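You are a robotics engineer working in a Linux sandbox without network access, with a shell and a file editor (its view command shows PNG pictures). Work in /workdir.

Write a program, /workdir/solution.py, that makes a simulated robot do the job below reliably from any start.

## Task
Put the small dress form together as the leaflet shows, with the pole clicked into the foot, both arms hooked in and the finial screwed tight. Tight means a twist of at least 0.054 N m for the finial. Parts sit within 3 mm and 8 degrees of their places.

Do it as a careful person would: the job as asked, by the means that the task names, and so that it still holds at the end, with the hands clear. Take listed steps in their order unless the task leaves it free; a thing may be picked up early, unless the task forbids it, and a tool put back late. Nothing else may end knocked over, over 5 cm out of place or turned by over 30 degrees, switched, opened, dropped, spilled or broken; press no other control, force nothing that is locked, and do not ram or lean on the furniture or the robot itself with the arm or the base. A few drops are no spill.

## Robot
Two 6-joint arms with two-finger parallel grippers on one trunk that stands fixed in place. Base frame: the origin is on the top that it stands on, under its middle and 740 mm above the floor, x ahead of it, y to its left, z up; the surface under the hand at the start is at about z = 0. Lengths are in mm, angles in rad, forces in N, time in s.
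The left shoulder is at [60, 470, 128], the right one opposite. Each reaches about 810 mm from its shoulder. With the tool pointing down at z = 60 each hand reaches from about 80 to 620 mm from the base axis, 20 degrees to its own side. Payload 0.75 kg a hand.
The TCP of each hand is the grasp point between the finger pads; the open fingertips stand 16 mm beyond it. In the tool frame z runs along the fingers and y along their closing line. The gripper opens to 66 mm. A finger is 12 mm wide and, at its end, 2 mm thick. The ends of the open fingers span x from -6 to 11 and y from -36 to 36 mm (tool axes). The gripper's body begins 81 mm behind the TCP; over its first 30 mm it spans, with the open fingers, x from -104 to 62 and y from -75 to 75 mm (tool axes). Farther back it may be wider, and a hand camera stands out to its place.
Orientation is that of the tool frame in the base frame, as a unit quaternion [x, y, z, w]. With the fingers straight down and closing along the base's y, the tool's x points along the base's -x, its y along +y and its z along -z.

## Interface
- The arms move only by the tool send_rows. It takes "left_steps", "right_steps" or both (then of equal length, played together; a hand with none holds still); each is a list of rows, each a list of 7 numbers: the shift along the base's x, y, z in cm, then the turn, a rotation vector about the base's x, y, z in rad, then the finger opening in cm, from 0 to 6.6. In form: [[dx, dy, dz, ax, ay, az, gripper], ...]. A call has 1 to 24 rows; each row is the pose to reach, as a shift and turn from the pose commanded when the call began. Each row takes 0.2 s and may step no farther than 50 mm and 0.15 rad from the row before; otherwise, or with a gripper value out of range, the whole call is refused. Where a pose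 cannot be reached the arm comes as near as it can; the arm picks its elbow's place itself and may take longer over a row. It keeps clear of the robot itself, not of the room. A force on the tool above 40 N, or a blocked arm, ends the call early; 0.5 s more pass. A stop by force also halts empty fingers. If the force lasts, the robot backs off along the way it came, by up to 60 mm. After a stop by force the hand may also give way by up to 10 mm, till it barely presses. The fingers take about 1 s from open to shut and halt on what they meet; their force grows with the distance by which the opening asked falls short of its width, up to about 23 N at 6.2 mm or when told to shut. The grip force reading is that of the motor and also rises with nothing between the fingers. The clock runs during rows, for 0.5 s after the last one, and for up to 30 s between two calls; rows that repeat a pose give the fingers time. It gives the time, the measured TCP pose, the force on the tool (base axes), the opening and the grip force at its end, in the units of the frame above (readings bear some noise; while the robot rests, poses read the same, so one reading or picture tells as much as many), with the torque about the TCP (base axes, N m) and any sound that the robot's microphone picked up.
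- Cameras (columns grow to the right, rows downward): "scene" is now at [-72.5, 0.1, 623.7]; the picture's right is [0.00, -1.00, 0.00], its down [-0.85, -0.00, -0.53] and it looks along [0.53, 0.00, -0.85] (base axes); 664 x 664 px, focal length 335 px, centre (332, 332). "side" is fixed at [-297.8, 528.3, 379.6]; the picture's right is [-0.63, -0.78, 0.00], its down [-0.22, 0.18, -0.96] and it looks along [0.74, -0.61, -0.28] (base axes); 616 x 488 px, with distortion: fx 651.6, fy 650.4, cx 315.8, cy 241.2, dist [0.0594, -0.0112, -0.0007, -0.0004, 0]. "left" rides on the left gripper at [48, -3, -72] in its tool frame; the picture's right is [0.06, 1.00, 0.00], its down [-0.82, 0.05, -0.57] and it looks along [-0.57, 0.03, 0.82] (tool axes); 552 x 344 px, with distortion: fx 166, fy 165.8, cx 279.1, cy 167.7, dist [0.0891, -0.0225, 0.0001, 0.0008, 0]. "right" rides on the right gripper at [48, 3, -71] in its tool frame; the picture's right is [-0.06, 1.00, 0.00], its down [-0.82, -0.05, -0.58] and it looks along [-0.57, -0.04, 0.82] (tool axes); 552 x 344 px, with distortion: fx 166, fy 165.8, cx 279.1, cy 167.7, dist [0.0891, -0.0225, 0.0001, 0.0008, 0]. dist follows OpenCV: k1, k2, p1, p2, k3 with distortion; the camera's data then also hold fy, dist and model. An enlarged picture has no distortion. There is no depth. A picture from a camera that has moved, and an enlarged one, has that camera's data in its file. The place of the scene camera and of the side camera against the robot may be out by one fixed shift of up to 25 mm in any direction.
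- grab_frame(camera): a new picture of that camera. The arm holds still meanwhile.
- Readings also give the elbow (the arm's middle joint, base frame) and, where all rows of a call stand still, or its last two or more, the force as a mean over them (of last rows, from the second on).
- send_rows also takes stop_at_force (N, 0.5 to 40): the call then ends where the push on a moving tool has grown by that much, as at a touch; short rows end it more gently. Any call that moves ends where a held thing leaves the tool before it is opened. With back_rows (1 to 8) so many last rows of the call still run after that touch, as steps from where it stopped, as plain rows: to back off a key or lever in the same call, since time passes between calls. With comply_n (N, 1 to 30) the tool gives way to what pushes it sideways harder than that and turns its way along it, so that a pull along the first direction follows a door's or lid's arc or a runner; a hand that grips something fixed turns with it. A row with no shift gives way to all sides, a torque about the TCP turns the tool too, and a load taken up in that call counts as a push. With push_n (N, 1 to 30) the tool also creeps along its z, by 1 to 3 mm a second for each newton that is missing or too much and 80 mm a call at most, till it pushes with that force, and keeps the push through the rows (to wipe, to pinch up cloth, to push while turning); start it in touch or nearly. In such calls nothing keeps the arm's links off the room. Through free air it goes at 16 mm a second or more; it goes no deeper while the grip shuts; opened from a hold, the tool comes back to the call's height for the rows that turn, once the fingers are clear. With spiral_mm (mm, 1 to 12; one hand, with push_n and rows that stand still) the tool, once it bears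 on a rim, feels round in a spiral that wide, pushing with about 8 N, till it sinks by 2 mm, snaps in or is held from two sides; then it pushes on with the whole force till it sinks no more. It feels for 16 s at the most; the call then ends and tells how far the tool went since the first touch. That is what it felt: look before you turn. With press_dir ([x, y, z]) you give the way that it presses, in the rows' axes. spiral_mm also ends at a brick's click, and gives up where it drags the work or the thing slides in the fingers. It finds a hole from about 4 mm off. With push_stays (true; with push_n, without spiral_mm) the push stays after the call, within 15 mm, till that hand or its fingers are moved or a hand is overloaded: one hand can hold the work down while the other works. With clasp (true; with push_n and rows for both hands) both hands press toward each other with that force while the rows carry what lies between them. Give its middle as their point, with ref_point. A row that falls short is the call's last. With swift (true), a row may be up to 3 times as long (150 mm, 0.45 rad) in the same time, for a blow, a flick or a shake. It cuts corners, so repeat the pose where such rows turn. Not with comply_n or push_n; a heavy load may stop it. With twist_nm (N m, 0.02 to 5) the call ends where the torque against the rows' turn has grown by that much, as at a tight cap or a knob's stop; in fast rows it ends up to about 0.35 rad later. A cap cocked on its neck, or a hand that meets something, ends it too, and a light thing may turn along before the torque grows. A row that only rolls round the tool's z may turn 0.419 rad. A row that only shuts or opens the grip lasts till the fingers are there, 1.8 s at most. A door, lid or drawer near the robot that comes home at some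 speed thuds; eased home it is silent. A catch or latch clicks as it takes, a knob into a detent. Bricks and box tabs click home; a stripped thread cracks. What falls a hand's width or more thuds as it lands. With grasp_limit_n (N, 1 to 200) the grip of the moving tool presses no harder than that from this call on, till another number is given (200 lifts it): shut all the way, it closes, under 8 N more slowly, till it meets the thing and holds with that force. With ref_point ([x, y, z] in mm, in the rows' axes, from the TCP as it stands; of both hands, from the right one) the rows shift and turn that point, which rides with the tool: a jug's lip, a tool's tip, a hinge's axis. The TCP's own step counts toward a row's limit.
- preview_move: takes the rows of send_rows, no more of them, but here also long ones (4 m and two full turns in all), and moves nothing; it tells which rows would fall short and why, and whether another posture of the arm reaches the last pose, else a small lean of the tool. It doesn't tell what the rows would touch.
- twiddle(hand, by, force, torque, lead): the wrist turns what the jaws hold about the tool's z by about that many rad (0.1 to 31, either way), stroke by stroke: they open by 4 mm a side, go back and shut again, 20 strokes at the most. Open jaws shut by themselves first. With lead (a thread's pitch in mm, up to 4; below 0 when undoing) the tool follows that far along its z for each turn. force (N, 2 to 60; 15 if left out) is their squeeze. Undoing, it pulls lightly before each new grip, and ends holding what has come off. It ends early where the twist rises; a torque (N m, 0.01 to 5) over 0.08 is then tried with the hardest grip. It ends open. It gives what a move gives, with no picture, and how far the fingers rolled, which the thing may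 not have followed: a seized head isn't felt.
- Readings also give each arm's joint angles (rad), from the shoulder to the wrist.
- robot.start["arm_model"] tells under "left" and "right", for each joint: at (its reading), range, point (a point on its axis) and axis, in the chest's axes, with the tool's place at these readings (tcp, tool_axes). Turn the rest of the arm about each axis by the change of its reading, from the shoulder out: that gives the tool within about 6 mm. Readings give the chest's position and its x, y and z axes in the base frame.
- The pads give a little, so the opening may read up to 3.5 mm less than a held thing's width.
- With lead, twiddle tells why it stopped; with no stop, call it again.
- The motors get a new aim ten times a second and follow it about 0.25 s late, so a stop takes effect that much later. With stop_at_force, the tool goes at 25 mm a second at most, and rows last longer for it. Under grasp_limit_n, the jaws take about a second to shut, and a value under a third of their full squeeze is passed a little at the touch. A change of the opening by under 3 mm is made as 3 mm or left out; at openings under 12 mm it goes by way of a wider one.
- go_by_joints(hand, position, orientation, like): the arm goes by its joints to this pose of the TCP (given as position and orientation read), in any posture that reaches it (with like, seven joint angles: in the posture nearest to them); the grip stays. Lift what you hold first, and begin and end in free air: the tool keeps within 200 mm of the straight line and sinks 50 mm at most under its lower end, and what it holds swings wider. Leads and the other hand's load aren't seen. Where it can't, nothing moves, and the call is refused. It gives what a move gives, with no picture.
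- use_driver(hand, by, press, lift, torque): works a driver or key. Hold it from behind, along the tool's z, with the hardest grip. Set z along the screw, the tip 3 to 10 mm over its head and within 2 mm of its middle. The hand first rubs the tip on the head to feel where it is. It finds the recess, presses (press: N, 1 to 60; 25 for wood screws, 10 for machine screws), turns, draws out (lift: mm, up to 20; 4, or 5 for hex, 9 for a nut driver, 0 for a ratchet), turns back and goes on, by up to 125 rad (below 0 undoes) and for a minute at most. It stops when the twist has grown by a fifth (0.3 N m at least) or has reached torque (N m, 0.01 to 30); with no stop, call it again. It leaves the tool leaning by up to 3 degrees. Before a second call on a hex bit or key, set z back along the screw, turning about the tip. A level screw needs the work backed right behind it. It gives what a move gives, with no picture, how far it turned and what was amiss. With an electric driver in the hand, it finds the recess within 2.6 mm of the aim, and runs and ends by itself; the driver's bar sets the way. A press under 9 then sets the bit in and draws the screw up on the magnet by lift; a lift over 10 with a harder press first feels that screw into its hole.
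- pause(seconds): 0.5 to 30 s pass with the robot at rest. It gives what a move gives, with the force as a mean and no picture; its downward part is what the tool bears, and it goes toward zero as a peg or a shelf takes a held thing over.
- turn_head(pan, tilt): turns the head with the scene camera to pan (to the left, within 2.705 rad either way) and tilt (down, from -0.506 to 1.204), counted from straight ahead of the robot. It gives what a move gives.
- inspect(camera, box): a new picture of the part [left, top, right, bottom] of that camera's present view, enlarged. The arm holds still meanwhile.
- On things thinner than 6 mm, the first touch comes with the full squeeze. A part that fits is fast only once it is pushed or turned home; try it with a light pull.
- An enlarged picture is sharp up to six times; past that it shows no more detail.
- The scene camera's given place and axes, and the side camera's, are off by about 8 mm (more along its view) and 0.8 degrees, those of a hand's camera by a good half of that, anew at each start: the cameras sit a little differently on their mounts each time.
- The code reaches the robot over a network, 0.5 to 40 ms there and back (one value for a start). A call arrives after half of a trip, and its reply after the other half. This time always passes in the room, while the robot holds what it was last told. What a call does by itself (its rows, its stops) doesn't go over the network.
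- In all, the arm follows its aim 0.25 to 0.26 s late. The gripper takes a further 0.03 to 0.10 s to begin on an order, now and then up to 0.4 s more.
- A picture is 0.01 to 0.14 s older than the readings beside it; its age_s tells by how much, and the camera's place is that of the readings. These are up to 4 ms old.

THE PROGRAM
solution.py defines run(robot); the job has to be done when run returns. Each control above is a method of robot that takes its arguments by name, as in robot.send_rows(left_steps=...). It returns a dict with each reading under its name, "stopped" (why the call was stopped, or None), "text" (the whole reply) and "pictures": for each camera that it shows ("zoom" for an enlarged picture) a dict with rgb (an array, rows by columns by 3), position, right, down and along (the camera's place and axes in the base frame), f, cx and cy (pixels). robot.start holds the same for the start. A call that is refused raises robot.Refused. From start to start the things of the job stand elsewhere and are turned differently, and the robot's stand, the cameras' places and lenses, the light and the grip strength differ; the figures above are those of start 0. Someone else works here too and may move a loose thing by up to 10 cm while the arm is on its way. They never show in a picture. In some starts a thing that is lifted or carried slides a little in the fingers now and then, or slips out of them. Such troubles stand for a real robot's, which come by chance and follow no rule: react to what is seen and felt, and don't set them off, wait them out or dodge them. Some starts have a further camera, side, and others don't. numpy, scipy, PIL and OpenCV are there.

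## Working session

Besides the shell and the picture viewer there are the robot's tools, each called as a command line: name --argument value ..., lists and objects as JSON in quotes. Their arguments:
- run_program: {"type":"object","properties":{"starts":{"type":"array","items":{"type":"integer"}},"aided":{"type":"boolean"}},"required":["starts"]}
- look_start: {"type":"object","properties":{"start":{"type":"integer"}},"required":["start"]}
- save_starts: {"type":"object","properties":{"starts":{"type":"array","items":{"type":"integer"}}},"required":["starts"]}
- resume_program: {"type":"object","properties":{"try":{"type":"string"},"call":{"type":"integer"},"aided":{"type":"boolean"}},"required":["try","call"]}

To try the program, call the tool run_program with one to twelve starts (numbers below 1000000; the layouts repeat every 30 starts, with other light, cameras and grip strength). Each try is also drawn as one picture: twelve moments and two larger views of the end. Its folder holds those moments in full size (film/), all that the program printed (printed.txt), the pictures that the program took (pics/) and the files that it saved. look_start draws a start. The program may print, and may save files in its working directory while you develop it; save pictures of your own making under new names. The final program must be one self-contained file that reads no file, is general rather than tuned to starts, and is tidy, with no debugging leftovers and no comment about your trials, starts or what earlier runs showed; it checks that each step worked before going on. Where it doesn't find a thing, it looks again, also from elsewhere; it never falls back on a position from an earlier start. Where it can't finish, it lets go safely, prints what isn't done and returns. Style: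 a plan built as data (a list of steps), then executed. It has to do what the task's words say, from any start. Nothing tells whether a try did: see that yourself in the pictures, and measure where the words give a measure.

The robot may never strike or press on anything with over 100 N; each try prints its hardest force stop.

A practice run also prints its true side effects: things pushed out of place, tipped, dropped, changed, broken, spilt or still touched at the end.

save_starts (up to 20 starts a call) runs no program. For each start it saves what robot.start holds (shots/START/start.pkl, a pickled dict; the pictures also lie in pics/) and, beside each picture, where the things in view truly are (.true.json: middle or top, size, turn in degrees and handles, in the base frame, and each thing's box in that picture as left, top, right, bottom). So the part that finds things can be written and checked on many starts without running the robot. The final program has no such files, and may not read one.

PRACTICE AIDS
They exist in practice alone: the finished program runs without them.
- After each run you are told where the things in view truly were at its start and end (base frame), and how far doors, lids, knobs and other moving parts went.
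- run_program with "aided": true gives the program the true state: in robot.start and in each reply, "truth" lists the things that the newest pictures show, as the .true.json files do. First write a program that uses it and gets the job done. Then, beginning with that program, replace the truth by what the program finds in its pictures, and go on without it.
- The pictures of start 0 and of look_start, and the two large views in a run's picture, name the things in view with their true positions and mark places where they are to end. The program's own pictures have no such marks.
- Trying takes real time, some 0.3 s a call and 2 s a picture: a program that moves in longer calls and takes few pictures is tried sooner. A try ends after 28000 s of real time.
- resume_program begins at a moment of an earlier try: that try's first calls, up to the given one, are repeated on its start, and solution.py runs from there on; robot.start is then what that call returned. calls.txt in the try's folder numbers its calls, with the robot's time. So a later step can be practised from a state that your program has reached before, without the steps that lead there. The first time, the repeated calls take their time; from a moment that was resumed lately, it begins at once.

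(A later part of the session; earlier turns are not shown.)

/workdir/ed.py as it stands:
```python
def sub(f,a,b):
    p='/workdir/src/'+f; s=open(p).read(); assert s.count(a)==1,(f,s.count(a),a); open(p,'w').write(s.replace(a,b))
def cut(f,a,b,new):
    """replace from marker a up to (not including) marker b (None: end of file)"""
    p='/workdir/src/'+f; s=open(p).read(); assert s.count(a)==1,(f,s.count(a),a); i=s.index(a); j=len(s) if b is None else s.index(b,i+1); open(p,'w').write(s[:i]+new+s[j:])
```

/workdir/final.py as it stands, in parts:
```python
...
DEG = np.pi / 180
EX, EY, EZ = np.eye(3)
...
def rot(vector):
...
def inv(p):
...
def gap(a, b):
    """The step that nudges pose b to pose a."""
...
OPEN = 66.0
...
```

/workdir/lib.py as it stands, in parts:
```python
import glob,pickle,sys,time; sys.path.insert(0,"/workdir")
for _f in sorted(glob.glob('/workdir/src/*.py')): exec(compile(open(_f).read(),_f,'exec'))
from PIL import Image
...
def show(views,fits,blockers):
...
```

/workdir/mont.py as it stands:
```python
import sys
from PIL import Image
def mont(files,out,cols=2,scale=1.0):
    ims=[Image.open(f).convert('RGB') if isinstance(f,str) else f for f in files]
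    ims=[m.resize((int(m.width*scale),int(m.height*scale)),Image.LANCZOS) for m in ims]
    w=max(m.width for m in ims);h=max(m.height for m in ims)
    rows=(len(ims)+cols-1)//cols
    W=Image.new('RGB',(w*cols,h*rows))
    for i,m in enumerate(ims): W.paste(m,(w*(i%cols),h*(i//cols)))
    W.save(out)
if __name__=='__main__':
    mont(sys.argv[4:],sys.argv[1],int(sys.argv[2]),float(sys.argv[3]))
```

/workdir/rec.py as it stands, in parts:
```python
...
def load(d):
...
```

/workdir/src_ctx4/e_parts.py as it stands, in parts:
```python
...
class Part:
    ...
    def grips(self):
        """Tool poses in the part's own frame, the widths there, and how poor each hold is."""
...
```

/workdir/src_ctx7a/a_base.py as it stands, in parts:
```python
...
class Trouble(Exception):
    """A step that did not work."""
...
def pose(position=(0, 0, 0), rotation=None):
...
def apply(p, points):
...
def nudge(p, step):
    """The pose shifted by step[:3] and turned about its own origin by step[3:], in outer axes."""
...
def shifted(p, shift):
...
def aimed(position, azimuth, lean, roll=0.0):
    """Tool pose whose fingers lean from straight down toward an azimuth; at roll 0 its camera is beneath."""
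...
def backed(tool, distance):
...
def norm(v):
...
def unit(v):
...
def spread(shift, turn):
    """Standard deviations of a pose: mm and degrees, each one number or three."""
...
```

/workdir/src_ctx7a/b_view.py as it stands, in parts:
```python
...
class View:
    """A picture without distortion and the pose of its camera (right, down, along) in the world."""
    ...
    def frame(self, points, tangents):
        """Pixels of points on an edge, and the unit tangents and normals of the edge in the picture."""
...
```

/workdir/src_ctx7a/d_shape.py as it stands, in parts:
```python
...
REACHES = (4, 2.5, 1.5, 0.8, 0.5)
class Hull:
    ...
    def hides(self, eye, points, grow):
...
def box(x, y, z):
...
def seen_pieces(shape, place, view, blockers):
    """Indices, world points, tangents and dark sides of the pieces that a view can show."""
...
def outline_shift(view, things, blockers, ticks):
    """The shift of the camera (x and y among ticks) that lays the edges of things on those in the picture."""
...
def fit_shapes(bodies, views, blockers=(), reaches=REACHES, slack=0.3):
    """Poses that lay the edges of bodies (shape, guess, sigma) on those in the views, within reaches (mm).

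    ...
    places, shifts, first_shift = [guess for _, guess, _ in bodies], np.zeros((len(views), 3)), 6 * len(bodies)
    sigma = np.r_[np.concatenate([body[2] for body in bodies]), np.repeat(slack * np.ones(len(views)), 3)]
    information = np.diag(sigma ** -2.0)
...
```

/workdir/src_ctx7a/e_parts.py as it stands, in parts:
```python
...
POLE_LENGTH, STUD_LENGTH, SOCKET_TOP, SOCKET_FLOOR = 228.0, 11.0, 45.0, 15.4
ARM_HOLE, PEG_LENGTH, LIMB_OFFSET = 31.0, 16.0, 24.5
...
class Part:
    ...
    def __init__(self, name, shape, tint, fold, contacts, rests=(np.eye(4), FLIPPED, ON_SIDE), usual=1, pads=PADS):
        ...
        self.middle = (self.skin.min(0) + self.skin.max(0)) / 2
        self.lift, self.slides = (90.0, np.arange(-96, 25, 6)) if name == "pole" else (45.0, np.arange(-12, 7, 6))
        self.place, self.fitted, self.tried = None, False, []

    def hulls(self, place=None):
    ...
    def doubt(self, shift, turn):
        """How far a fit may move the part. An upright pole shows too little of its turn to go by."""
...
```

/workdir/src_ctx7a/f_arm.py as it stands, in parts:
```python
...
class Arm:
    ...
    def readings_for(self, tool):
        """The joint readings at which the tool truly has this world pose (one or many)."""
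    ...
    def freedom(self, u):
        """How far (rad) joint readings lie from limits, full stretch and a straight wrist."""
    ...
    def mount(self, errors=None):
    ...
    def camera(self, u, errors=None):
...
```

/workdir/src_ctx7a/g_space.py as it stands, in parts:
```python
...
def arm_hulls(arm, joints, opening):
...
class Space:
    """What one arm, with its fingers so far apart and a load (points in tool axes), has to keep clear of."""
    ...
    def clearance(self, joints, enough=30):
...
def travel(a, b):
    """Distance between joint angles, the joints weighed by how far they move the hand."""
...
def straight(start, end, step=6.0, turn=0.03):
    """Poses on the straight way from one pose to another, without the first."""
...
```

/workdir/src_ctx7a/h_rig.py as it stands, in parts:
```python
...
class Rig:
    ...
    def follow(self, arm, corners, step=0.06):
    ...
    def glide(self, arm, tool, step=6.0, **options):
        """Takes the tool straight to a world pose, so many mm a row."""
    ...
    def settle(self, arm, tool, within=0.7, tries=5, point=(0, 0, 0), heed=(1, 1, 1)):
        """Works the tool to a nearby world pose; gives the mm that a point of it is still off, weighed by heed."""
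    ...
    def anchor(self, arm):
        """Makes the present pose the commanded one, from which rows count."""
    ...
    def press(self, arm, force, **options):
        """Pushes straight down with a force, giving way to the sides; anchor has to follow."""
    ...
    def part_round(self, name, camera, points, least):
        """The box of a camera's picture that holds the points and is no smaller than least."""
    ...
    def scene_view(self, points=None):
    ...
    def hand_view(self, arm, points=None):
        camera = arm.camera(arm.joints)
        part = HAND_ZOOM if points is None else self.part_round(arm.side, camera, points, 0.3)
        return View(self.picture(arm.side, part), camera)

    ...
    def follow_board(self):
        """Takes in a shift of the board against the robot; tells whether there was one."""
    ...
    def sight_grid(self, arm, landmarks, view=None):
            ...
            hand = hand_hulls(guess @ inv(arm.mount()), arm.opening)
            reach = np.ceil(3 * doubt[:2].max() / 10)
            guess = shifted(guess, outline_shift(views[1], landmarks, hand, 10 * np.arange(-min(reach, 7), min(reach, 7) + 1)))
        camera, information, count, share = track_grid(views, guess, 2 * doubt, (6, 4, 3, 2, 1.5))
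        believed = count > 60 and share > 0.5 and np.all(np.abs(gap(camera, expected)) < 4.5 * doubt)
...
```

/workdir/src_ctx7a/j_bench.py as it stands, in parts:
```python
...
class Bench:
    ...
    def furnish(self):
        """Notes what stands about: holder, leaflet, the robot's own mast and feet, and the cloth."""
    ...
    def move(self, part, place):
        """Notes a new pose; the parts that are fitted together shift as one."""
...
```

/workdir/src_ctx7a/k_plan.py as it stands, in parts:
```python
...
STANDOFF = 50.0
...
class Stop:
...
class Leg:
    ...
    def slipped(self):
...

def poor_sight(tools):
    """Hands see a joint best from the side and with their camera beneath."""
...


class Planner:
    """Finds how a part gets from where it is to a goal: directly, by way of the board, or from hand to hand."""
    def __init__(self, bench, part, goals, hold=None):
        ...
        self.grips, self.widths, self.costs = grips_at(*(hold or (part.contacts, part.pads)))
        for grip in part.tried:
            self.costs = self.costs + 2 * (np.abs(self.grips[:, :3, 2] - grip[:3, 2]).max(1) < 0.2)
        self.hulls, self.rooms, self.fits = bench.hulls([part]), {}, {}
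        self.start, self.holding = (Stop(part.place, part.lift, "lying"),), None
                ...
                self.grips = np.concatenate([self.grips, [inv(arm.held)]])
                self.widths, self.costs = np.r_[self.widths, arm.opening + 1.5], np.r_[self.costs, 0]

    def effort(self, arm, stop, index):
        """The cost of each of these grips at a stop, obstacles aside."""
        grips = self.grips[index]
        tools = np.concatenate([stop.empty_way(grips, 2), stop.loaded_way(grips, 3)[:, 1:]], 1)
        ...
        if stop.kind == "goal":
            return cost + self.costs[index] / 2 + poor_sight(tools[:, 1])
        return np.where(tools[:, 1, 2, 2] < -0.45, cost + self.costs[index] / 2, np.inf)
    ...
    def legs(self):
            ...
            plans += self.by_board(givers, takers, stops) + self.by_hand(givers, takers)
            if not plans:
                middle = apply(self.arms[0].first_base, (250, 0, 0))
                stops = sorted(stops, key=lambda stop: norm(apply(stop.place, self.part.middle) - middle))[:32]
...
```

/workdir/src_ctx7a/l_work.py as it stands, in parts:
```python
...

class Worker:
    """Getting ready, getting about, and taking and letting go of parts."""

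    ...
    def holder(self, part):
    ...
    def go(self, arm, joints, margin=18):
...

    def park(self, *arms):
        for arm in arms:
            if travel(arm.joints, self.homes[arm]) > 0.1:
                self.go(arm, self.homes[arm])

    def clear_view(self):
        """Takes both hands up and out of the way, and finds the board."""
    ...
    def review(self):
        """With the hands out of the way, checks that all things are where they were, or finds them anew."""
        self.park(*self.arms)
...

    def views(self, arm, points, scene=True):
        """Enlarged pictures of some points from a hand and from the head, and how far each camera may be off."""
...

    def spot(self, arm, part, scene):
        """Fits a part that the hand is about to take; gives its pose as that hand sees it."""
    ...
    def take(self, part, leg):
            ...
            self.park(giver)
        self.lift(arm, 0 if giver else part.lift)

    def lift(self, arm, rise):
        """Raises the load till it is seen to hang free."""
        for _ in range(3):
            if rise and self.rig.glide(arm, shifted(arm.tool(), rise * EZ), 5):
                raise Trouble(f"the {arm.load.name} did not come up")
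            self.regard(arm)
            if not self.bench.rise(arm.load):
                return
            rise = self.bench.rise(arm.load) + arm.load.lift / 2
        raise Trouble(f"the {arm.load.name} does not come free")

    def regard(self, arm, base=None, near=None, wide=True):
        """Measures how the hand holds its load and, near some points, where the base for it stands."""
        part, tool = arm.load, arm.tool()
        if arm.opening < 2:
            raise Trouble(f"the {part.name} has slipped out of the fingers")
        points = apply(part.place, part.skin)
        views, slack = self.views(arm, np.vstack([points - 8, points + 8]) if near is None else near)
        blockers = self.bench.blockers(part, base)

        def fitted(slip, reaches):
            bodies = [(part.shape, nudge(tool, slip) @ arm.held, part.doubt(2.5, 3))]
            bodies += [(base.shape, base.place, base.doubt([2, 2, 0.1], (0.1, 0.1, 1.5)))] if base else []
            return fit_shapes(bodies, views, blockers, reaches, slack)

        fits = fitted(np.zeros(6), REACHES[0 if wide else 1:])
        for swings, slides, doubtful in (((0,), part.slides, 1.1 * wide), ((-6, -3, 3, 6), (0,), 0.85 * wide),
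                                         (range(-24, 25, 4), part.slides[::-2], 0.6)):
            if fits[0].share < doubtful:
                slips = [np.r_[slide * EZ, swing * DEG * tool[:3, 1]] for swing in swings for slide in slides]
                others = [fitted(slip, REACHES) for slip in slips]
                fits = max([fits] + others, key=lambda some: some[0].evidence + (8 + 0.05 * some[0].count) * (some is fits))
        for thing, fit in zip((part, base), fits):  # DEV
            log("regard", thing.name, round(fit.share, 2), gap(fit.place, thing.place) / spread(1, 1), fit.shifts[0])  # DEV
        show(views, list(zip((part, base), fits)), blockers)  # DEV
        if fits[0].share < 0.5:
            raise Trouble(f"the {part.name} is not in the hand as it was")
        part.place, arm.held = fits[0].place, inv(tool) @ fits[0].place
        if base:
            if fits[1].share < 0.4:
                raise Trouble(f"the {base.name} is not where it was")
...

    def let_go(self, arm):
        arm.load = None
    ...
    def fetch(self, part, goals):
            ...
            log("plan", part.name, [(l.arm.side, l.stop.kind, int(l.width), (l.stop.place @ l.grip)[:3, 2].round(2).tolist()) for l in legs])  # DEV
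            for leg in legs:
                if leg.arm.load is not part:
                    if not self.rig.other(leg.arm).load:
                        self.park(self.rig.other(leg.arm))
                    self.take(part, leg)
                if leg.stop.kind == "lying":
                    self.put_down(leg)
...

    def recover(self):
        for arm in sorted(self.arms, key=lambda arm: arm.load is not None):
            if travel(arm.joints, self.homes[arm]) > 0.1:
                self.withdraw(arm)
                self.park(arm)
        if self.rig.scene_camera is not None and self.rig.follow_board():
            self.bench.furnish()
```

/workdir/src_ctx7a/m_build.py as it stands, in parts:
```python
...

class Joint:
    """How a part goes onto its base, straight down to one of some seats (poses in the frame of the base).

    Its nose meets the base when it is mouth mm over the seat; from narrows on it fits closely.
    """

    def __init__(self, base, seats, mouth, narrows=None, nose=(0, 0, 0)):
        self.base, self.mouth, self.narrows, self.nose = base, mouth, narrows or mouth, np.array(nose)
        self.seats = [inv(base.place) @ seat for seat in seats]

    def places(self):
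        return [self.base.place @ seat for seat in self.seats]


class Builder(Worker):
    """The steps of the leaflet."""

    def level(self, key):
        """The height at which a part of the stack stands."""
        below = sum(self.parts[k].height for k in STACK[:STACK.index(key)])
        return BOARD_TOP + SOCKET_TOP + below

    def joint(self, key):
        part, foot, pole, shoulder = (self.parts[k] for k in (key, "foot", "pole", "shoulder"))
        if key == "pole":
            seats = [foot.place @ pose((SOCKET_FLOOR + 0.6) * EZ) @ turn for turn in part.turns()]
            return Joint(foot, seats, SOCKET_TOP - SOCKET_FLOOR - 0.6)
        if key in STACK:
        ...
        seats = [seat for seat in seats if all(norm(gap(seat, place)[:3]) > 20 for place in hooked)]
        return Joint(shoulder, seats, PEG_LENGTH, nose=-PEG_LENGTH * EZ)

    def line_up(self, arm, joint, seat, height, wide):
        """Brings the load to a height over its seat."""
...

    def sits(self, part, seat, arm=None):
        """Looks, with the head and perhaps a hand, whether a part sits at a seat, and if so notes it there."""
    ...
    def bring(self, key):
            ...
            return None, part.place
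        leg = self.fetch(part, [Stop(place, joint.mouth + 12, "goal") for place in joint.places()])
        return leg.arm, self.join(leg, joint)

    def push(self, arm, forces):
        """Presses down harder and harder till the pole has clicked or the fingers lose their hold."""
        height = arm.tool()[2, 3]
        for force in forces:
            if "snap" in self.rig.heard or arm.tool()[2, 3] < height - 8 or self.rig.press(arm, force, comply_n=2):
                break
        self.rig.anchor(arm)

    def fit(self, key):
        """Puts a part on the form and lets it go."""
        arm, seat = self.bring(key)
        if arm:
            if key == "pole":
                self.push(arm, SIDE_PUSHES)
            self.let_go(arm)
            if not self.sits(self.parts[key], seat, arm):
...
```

View /workdir/start0/pics/000_scene.png

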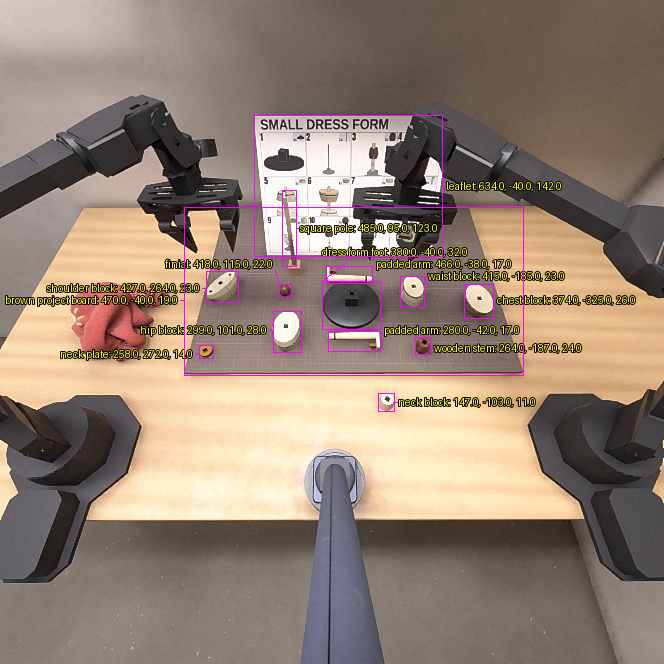

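```bash
cd /workdir; cat > e1.py <<'EOF'
from ed import *
# --- rig
sub('h_rig.py','self.part_round(arm.side, camera, points, 0.3)','self.part_round(arm.side, camera, points, 1 / 6)')
sub('h_rig.py','''            reach = np.ceil(3 * doubt[:2].max() / 10)
            guess = shifted(guess, outline_shift(views[1], landmarks, hand, 10 * np.arange(-min(reach, 7), min(reach, 7) + 1)))
''','''            reach = min(np.ceil(3 * doubt[:2].max() / 10), 7)
            guess = shifted(guess, outline_shift(views[1], landmarks, hand, 10 * np.arange(-reach, reach + 1)))
''')
sub('e_parts.py','np.arange(-96, 25, 6)','np.arange(-96, 37, 6)')
# --- planner
cut('k_plan.py','def poor_sight(tools):','class Planner:','''def poor_sight(tools, eye):
    """Hands see a joint best from the side and with their camera beneath; they should not hide it from the eye."""
    lean = np.arccos(np.clip(-tools[..., 2, 2], -1, 1))
    in_line = np.sum(tools[..., :3, 2] * unit(tools[..., :3, 3] - eye), -1)
    return 1.5 * (tools[..., 2, 0] > 0) + ((lean - 48 * DEG) / (20 * DEG)) ** 2 + 8 * np.maximum(0, in_line - 0.6)


''')
sub('k_plan.py','poor_sight(tools[:, 1])','poor_sight(tools[:, 1], self.bench.rig.scene_camera[:3, 3])')
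sub('k_plan.py','''        for grip in part.tried:
            self.costs = self.costs + 2 * (np.abs(self.grips[:, :3, 2] - grip[:3, 2]).max(1) < 0.2)
''','')
sub('k_plan.py','''np.r_[self.costs, 0]

''','''np.r_[self.costs, 0]
        for grip in part.tried:
            self.costs = self.costs + 6 * (np.abs(self.grips[:, :3, 2] - grip[:3, 2]).max(1) < 0.2)

''')
cut('k_plan.py','''        if not plans:
            raise Trouble(f"no grip''',None,'''        self.cost = min([p[0] for p in plans] + [99])  # DEV
        return min(plans, key=lambda plan: plan[0])[1] if plans else []
''')
# --- worker
sub('l_work.py','''class Worker:
''','''STANCES = list(product(np.arange(0, 360, 15) * DEG, np.array([45, 60, 75]) * DEG, np.arange(4) * np.pi / 2))


class Worker:
''')
cut('l_work.py','    def park(self, *arms):','    def clear_view','''    def parked(self, arm):
        return travel(arm.joints, self.homes[arm]) < 0.1

    def park(self, *arms):
        """Takes those of the arms that hold nothing out of the way."""
        for arm in arms:
            if not arm.load and not self.parked(arm):
                self.go(arm, self.homes[arm])

''')
sub('l_work.py','''            if travel(arm.joints, self.homes[arm]) > 0.1:
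                self.rig.follow(arm, [arm.joints, arm''','''            if not self.parked(arm):
                self.rig.follow(arm, [arm.joints, arm''')
sub('l_work.py','With the hands out of the way, checks','With empty hands out of the way, checks')
cut('l_work.py','    def views(self','    def spot(','''    def watch(self, arm, near, things, tools):
        """Posts the idle hand where it sees what the head cannot: how far off things are, near some points.

        It leaves room for some tool poses of the working arm.
        """
        watcher, head, target = self.rig.other(arm), self.rig.scene_camera[:3, 3], near.mean(0)
        offsets = [pose(-watcher.mount()[:3, 3] - far * rot(-EY * angle * DEG) @ EZ)
                   for angle in (0, 25) for far in (170, 240, 310)]
        posts = watcher.readings_for(np.array([aimed(target, *stance) @ way for stance in STANCES for way in offsets]))
        posts = posts[(watcher.freedom(posts) > 0.3) & (np.abs(posts[:, [3, 5]]).max(1) < 2.4)]
        busy = [hull for tool in tools for hull in arm_hulls(arm, arm.readings_for(tool), OPEN)]
        posts = posts[Space(watcher, self.bench.hulls([], [arm]) + busy, OPEN).clearance(posts) > 25]
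        view, blockers = View(self.rig.plain[watcher.side], None), [self.bench.hulls([t], [arm]) for t in things]

        def worth(joints, thing, hulls):
            own, view.camera = arm_hulls(watcher, joints, OPEN), watcher.camera(joints)
            if any(hull.hides(head, near, 0).any() for hull in own):
                return 0.0
            points, tangents = seen_pieces(thing.shape, thing.place, view, hulls + own)[1:3]
            slopes = view.slopes(points, view.frame(points, tangents)[2]) @ unit(target - head)
            return np.abs(slopes[np.all((points >= near.min(0)) & (points <= near.max(0)), 1)]).sum()

        posts = posts[::1 + len(posts) // 150]
        worths = [np.prod([worth(joints, *pair) for pair in zip(things, blockers)]) for joints in posts]
        log("watch", len(posts), max(worths + [0]))  # DEV
        if any(worths):
            watcher.grip = OPEN
            self.go(watcher, posts[np.argmax(worths)], 25)

    def views(self, arm, points, scene=True, more=()):
        """Enlarged pictures of points from a hand, the head and a watching hand, and how far each may be off.

        The watching hand also takes more sets of points.
        """
        other = self.rig.other(arm)
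        views = [(self.rig.hand_view(arm, points), 1.6)] + [(self.rig.scene_view(points), 0.3) for _ in range(scene)]
        if not other.load and not self.parked(other):
            views += [(self.rig.hand_view(other, some), 2.5) for some in (points, *more)]
        return zip(*views)

''')
sub('l_work.py','''        self.lift(arm, 0 if giver else part.lift)
''','''        self.lift(arm, 0 if giver else part.lift)
        self.park(self.rig.other(arm))
''')
cut('l_work.py','    def lift(self','    def let_go(','''    def lift(self, arm, rise):
        """Raises the load till it is seen to hang free. The hand that holds the pole sees neither end of it."""
        part = arm.load
        for _ in range(3):
            if rise and self.rig.glide(arm, shifted(arm.tool(), rise * EZ), 5):
                raise Trouble(f"the {part.name} did not come up")
            if part.name == "pole" and arm.opening > 2:
                self.watch(arm, apply(part.place, part.skin), [part], [shifted(arm.tool(), 100 * EZ)])
            self.regard(arm)
            if not self.bench.rise(part):
                return
            rise = self.bench.rise(part) + part.lift / 2
        raise Trouble(f"the {part.name} does not come free")

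    def regard(self, arm, joint=None, near=None, wide=True):
        """Measures how the hand holds its load and, near some points, where the base of a joint stands."""
        part, tool, base = arm.load, arm.tool(), joint and joint.base
        if arm.opening < 2:
            raise Trouble(f"the {part.name} has slipped out of the fingers")
        whole = np.vstack([apply(part.place, part.skin) + margin for margin in (-8, 8)])
        long = joint and np.ptp(whole[:, 2]) > 100
        views, slack = self.views(arm, near if joint else whole, more=[whole] if long else [])
        blockers = self.bench.blockers(part, base)

        def fitted(slip, reaches):
            bodies = [(part.shape, nudge(tool, slip) @ arm.held, part.doubt(2.5, 3))]
            bodies += [(base.shape, joint.origin, base.doubt([1, 1, 0.1], (0.1, 0.1, 2)))] if base else []
            return fit_shapes(bodies, views, blockers, reaches, slack)

        fits = fitted(np.zeros(6), REACHES[0 if wide else 1:])
        for swings, slides, doubtful in (((0,), part.slides, 1.1 * wide), ((-6, -3, 3, 6), (0,), 0.85 * wide),
                                         (range(-24, 25, 4), part.slides[::-2], 0.6)):
            if fits[0].share < doubtful:
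                slips = [np.r_[slide * EZ, swing * DEG * tool[:3, 1]] for swing in swings for slide in slides]
                best = max((fitted(slip, REACHES) for slip in slips), key=lambda some: some[0].evidence)
                fits = best if best[0].evidence > fits[0].evidence + 8 + 0.05 * fits[0].count else fits
        for thing, fit in zip((part, base), fits):  # DEV
            log("regard", thing.name, round(fit.share, 2), gap(fit.place, thing.place) / spread(1, 1), fit.shifts[0], fit.shifts[2:3])  # DEV
        show(views, list(zip((part, base), fits)), blockers)  # DEV
        if fits[0].share < 0.5:
            raise Trouble(f"the {part.name} is not in the hand as it was")
        part.place, arm.held = fits[0].place, inv(tool) @ fits[0].place
        if base:
            if fits[1].share < 0.4:
                raise Trouble(f"the {base.name} is not where it was")
            self.bench.move(base, fits[1].place)

''')
sub('l_work.py','''            for leg in legs:
                if leg.arm.load is not part:
                    if not self.rig.other(leg.arm).load:
                        self.park(self.rig.other(leg.arm))
                    self.take(part, leg)
''','''            if not legs:
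                if self.holder(part):
                    self.set_aside(self.holder(part))
                raise Trouble(f"no grip brings the {part.name} to its place")
            for leg in legs:
                self.park(self.rig.other(leg.arm))
                if leg.arm.load is not part:
                    self.take(part, leg)
''')
cut('l_work.py','    def recover(self):',None,'''    def recover(self):
        for arm in sorted(self.arms, key=lambda arm: arm.load is not None):
            if not self.parked(arm):
                self.withdraw(arm)
                self.park(*[other for other in self.arms if other is arm or arm.load or not other.load][::-1][:1])
        self.park(*self.arms)
        if self.rig.scene_camera is not None and all(map(self.parked, self.arms)) and self.rig.follow_board():
            self.bench.furnish()
''')
sub('l_work.py','''                self.park(*[other for other in self.arms if other is arm or arm.load or not other.load][::-1][:1])
''','')
# --- builder
cut('m_build.py','class Joint:','class Builder','''class Joint:
    """How a part goes onto its base, straight down to one of some seats (poses in the frame of the base).

    Its nose meets the base when it is mouth mm over the seat; from narrows on it fits closely.
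    For the first look it keeps off by standoff.
    """

    def __init__(self, base, seats, mouth, narrows=None, nose=(0, 0, 0), standoff=(0, 0, 12)):
        self.base, self.origin, self.mouth, self.narrows = base, base.place, mouth, narrows or mouth
        self.nose, self.standoff = np.array(nose), np.array(standoff)
        self.seats = [inv(base.place) @ seat for seat in seats]

    def places(self):
        return [self.base.place @ seat for seat in self.seats]

    def surroundings(self, *places):
        """Points round the nose of a part in these poses."""
        return np.vstack([apply(place, self.nose) + box((-32, 32), (-32, 32), (-30, 45)).corners for place in places])


''')
sub('m_build.py','SOCKET_TOP - SOCKET_FLOOR - 0.6)','SOCKET_TOP - SOCKET_FLOOR - 0.6, standoff=(0, 0, 40))')
sub('m_build.py','nose=-PEG_LENGTH * EZ)','nose=-PEG_LENGTH * EZ, standoff=(-12, 0, 10))')
cut('m_build.py','    def line_up(','    def sits(','''    def line_up(self, leg, joint, seat, height):
        """Brings the load to a height over its seat, unless it has slid in the fingers."""
        arm, free = leg.arm, height > joint.mouth
        for round_ in range(5):
            near = joint.surroundings(shifted(joint.base.place @ seat, height * EZ), arm.load.place)
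            self.regard(arm, joint, near, free and not round_)
            if free and leg.slipped():
                return False
            place = shifted(joint.base.place @ seat, height * EZ)
            miss = apply(place, joint.nose) - apply(arm.load.place, joint.nose)
            if norm(miss * (1, 1, 0.2)) < 1.0 and norm(gap(place, arm.load.place)[3:]) < 1.2 * DEG:
                break
            wary = free and not round_ and norm(miss * (1, 1, 0.15)) > 3
            aim = place @ pose(0.3 * wary * joint.standoff) @ inv(arm.held)
            if norm(miss) > 15:
                self.rig.glide(arm, aim)
            left = self.rig.settle(arm, aim, 0.6 + wary, 6, apply(arm.held, joint.nose), (1, 1, 0.15))
            log("line up", round_, miss, left)  # DEV
        return True

    def join(self, leg, joint):
        """Lowers the load to its seat; where it meets a rim, it is lifted and lined up again.

        Gives the seat, or nothing if the grip has to be planned anew.
        """
        arm, base, random = leg.arm, joint.base, np.random.default_rng(len(leg.arm.load.tried))
        seat, hover = inv(base.place) @ leg.stop.place, joint.mouth + 6
        above, seated = shifted(leg.stop.place, hover * EZ), leg.stop.place @ inv(arm.held)
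        self.go(arm, arm.readings_for(above @ pose(joint.standoff) @ inv(arm.held)))
        tools = straight(arm.tool(), seated, 40, 1) + [backed(seated, STANDOFF)]
        if arm.opening > 2:
            self.watch(arm, joint.surroundings(above, arm.load.place), [arm.load, base], tools)
        entered = max(joint.narrows - 4, joint.narrows / 2)
        for attempt in range(8):
            if not self.line_up(leg, joint, seat, hover):
                return None
            aside = np.r_[random.normal(0, 0.15 * attempt, 2), 0]
            height = self.sink(arm, shifted(base.place @ seat, aside), entered - 1, 3, 11, 0.3)
            if height < entered:
                for _ in range(3):
                    if height > 3:
                        self.ease(arm)
                        height = self.sink(arm, base.place @ seat, 2, 12 if height < 30 else 20, 13)
                self.ease(arm)
                self.regard(arm, wide=False)
                height = gap(arm.load.place, base.place @ seat)[2]
                if height < min(7, entered):
                    return base.place @ seat
            hover = (joint.narrows if height < joint.mouth - 6 else joint.mouth) + 6
            self.ease(arm)
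            self.rig.glide(arm, shifted(arm.tool(), (hover + 1 - height) * EZ), 4)
        arm.load.tried.append(leg.grip)
        raise Trouble(f"the {arm.load.name} does not go in")

''')
sub('m_build.py','''        leg = self.fetch(part, [Stop(place, joint.mouth + 12, "goal") for place in joint.places()])
        return leg.arm, self.join(leg, joint)
''','''        for _ in range(3):
            leg = self.fetch(part, [Stop(place, joint.mouth + 12, "goal") for place in joint.places()])
            seat = self.join(leg, joint)
            if seat is not None:
                return leg.arm, seat
        raise Trouble(f"the {part.name} keeps sliding in the fingers")
''')
cut('m_build.py','    def push(','    def fit(','''    def push(self, arm, forces):
        """Presses down harder and harder till the pole has clicked or the fingers lose their hold.

        Tells whether the pole was borne: it has clicked, or it stood the lightest push.
        """
        height, borne = arm.tool()[2, 3], False
        for force in forces:
            stopped = self.rig.press(arm, force, comply_n=2)
            if stopped or "snap" in self.rig.heard or arm.tool()[2, 3] < height - 7:
                break
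            borne = True
        self.rig.anchor(arm)
        return borne or "snap" in self.rig.heard

''')
sub('m_build.py','''            if key == "pole":
                self.push(arm, SIDE_PUSHES)
''','''            if key == "pole" and not self.push(arm, SIDE_PUSHES):
                raise Trouble("the pole does not stand in the socket")
''')
sub('d_shape.py','np.repeat(slack * np.ones(len(views)), 3)','np.repeat(np.ones(len(views)) * slack, 3)')
EOF
python3 e1.py && python3 build.py && grep -n "def recover" -A12 src/l_work.py; cat t_plan.py | head -40
```

```text
2336 lines
336:    def recover(self):
337-        for arm in sorted(self.arms, key=lambda arm: arm.load is not None):
338-            if not self.parked(arm):
339-                self.withdraw(arm)
340-        self.park(*self.arms)
341-        if self.rig.scene_camera is not None and all(map(self.parked, self.arms)) and self.rig.follow_board():
342-            self.bench.furnish()
src=open('t_find.py').read(); exec(src[:src.index('ims=[]')])
from truth import truth
def world_of(st):
    """bench from truth"""
    T=truth(st); foot=np.array([t for t in T if 'foot' in t['name']][0]['centre'])*(1,1,0)
    rig=FakeRig('runs/015_start7')
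    for a in rig.arms: a.first_base=pose(-foot); a.joints=a.readings_for(aimed(np.array((230,a.sign*400,330))-foot,0,0))
    b=Bench(rig); b.furnish(); b.fixed=b.fixed[:7]; rig.scene_camera=pose(np.array((-72,0,624))-foot)
    for k,p in b.parts.items():
        if 'arm' in k:
            p.place=pose((-112,-50,18.7),np.c_[-EX,-EZ,-EY]) if k=='second arm' else pose((98,50,18.7),np.c_[EX,-EZ,EY]); continue
        t=[t for t in T if p.name in t['name']]
        if not t: p.place=None; continue
        t=t[0]; p.place=upright(np.array(t['centre'])-foot,t['yaw']*DEG)@pose(-p.middle)
    return b
def desc(l,part):
    out=''
    for T in (part.place@l.grip,l.stop.place@l.grip):
        d=T[:3,2]; out+=' %4.0f/%2.0f%s'%(np.arctan2(d[1],d[0])/DEG,np.arccos(-d[2])/DEG,'^' if T[2,0]>0 else '_')
    part.place=l.stop.place
    return l.arm.side[0]+out+' '+l.stop.kind+' w%d %s'%(l.width,l.grip[:3,3].round().astype(int))
if __name__=='__main__':
  for st in map(int,sys.argv[2:]):
    b=world_of(st); P=b.parts; print('start',st,-b.rig.arms[0].first_base[:2,3]); z=54
    for k in ('pole','stem','hip','waist','chest','shoulder','first arm','second arm','neck','plate'):
        p=P[k]; t=time.time()
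        if p.place is None: z+=p.height; continue
        if k=='pole': goals=[Stop(upright((0,0,26),np.pi/2)@u,45,'goal') for u in p.turns()]
        elif 'arm' in k: goals=[Stop(upright((0,s*31,z),-s*np.pi/2),25,'goal') for s in (1,-1) if not(k=='second arm' and P['first arm'].place[1,3]*s>0)]
        else: goals=[Stop(upright((0,0,z),np.pi/2)@u,262-z,'goal') for u in p.turns()]; z+=p.height
        out=[];cost=None
        try:
            for _ in range(3):
                pl=Planner(b,p,goals); L=pl.legs(); out+=[desc(l,p) for l in L]; cost=pl.cost if cost is None else cost
                if L[-1].stop.kind=='goal': break
        except Trouble as e: out.append('NONE'); p.place=goals[0].place
        if sys.argv[1]=='all' or len(out)>1 or cost is None or cost>2: print('  %-10s %.0fs c%.1f'%(k,time.time()-t,cost or 0),' | '.join(out),flush=True)
```

```bash
cd /workdir; cat > e1.py <<'EOF'
from ed import *
sub('l_work.py','''            self.bench.move(base, fits[1].place)
''','''            self.bench.move(base, fits[1].place)
            if norm(gap(base.place, joint.origin) / spread(2, 2)) > 1:
                joint.origin = base.place
''')
EOF
python3 e1.py; sed -i "s/pl=Planner(b,p,goals); L=pl.legs(); out/pl=Planner(b,p,goals); L=pl.legs() or (_ for _ in ()).throw(Trouble()); out/" t_plan.py
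(timeout 550 python3 t_plan.py all 0 8 5 > /tmp/p1.txt 2>&1 &  timeout 550 python3 t_plan.py all 7 11 20 > /tmp/p2.txt 2>&1; wait); cat /tmp/p1.txt /tmp/p2.txt
```

```text
start 0 [380. -40.]
  pole       0s c-1.3 l    0/55_  -90/55_ goal w9 [ 0 -1 70]
  stem       0s c-0.7 r  -42/55_   90/55_ goal w32 [-7  0 25]
  hip        0s c-1.3 l   -6/55_  -90/55_ goal w58 [-1  0 25]
  waist      0s c-0.7 r    7/55_   90/55_ goal w54 [ 1  0 23]
  chest      0s c-0.7 r    7/55_   90/55_ goal w56 [ 1  0 29]
  shoulder   0s c0.7 l  -36/55_  -90/55_ goal w56 [-1  0 23]
  first arm  2s c6.9 l  -90/30^ -141/54_ air w43 [-12  -9  13] | r  128/63_   90/60_ goal w15 [-26   0 -77]
  second arm 2s c6.3 r   90/20^  112/58^ air w43 [-12 -10  11] | l -144/53^  -90/65_ goal w15 [-34   0 -74]
  neck       0s c-0.9 r  145/45_   90/45_ goal w31 [ 5  0 25]
  plate      0s c0.4 l   32/50_  -90/50_ goal w27 [ 6  0 20]
start 8 [230.  10.]
  pole       0s c-0.4 l    0/55_  -90/55_ goal w9 [ 0 -1 70]
  stem       0s c-0.8 r  164/55_  120/55_ goal w32 [ 6  4 25]
  hip        0s c-0.2 l -144/55_  -90/55_ goal w58 [ 1  0 25]
  waist      0s c0.5 r   64/45_   90/45_ goal w54 [-4  0 27]
  chest      0s c-1.1 r  -16/40_   90/40_ goal w56 [ 0  0 29]
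  shoulder   0s c-0.1 l  -81/45_  -90/45_ goal w56 [ 4  0 27]
  first arm  6s c3.9 l  -90/10^  180/10^ lying w43 [-12 -11   9] | l   -0/20^ -137/95^ air w18 [-24 -10 -42] | r  120/85_   90/45_ goal w19 [-31   0   3]
  second arm 3s c7.5 r   90/15_  116/108^ air w43 [-12 -12   3] | l -133/54^ -160/45_ goal w16 [-27   6 -49]
  neck       0s c0.2 l  -74/45_  -90/45_ goal w31 [-5  0 25]
  plate      1s c0.4 l -117/45_  -90/45_ goal w27 [ 0  5 21]
start 5 [330.  10.]
  pole       0s c-1.1 l    0/55_  -90/55_ goal w9 [ 0 -1 70]
  stem       0s c-0.1 r  126/55_   90/55_ goal w32 [ 7  0 25]
  hip        0s c-0.6 l   21/55_  -90/55_ goal w58 [-1  0 25]
  waist      3s c4.1 r   28/30_   90/30_ goal w54 [ 6  0 30]
  chest      0s c-0.7 r   21/50_   90/50_ goal w56 [-1  0 29]
  shoulder   0s c0.2 l  -45/55_  -90/55_ goal w56 [ 5  0 26]
  first arm  2s c7.6 l  -90/35_ -141/49^ air w43 [-12 -12   8] | r  128/63_   90/60_ goal w16 [-26   0 -55]
  second arm 2s c7.0 r   90/15_  106/56_ air w43 [-12 -12   3] | l -144/53^  -90/65_ goal w15 [-31   0 -75]
  neck       0s c-0.9 l -164/50_  -90/50_ goal w31 [-6  0 25]
  plate      1s c0.3 l -142/50_ -120/50_ goal w27 [ 5 -3 20]
start 7 [380.  60.]
  pole       0s c-1.3 l    0/60_  -90/60_ goal w9 [ 0 -2 70]
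  stem       0s c-0.5 l  -25/55_ -120/55_ goal w32 [ 5 -3 24]
  hip        0s c-1.3 l    6/55_  -90/55_ goal w58 [-1  0 25]
  waist      0s c1.0 r   78/45_   90/45_ goal w54 [ 5  0 31]
  chest      0s c-1.7 r  113/55_   90/55_ goal w56 [-1  0 29]
  shoulder   0s c-1.0 l   -6/55_  -90/55_ goal w56 [-1  0 23]
  first arm  2s c7.3 l  -90/35_ -145/61^ air w43 [-12 -12   8] | r  139/81_   90/60_ goal w16 [-26   0 -55]
  second arm 2s c6.3 r   90/20_  140/95_ air w43 [-12 -12   4] | l -139/92^  -90/60_ goal w15 [-31   0 -74]
  neck       0s c-0.9 l    9/50_  -90/50_ goal w31 [-6  0 25]
  plate      0s c0.5 r   85/55_   90/55_ goal w27 [ 0  7 20]
start 11 [280.  10.]
  pole       0s c-0.8 l    0/55_  -90/55_ goal w9 [ 0 -1 70]
  stem       0s c-0.9 r   30/55_  120/55_ goal w32 [ 4 -6 25]
  hip        0s c1.5 l  133/45^  -90/45^ goal w58 [-13   0  25]
  waist      0s c-0.5 r   -0/45_   90/45_ goal w54 [-4  0 27]
  chest      0s c0.3 r   35/45_   90/45_ goal w56 [ 0  0 29]
  shoulder   0s c-0.1 l  -10/50_  -90/50_ goal w56 [ 5  0 26]
  first arm  2s c8.8 l  -90/35_ -126/71^ air w43 [-12 -12   8] | r  155/66_   90/60_ goal w16 [-26   0 -55]
  second arm 3s c7.1 r   90/20^  112/58^ air w43 [-12 -10  11] | l -144/53^  -90/65_ goal w15 [-31   0 -75]
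  neck       0s c0.4 l -161/30_  -90/30_ goal w31 [-1  0 26]
  plate      0s c0.3 l -107/50_ -120/50_ goal w27 [-3 -5 20]
start 20 [330. -40.]
  pole       0s c-0.9 l    0/55_  -90/55_ goal w9 [ 0 -1 70]
  stem       0s c-0.6 r   -9/55_  120/55_ goal w32 [-4  6 25]
  hip        0s c0.3 l   -5/50_  -90/50_ goal w58 [-6  0 37]
  waist      0s c0.7 r    2/60_   90/60_ goal w54 [-8  0 27]
  chest      0s c-1.8 r  -48/45_   90/45_ goal w56 [ 0  0 29]
  shoulder   0s c-1.0 l  -78/50_  -90/50_ goal w56 [ 5  0 26]
  first arm  3s c6.6 l  -90/25^ -134/49_ air w43 [-12  -9  12] | r  124/58_   90/60_ goal w15 [-26   0 -77]
  second arm 3s c6.7 r   90/20^  112/58^ air w43 [-12 -10  11] | l -144/53^  -90/65_ goal w15 [-27   0 -77]
  neck       0s c-0.6 l -108/50_  -90/50_ goal w31 [ 6  0 25]
  plate      0s c0.3 l -120/50_  -90/50_ goal w27 [ 0  6 20]
```

```bash
cd /workdir; sed -i "s#glob.glob('/workdir/src/\*.py')#glob.glob(globals().get('SRC','/workdir/src')+'/*.py')#" lib.py; head -3 lib.py
cat > mk.sh <<'EOF'
#!/bin/bash
# mk.sh NAME driver.py : snapshot src to snap/NAME and make solution.py from a dev driver
mkdir -p snap; rm -rf snap/$1; cp -r src snap/$1; (echo "SRC='/workdir/snap/$1'"; cat ${2:-full.py}) > solution.py
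EOF
chmod +x mk.sh; ./mk.sh 032
```

```text
import glob,pickle,sys,time; sys.path.insert(0,"/workdir")
for _f in sorted(glob.glob(globals().get('SRC','/workdir/src')+'/*.py')): exec(compile(open(_f).read(),_f,'exec'))
from PIL import Image
```

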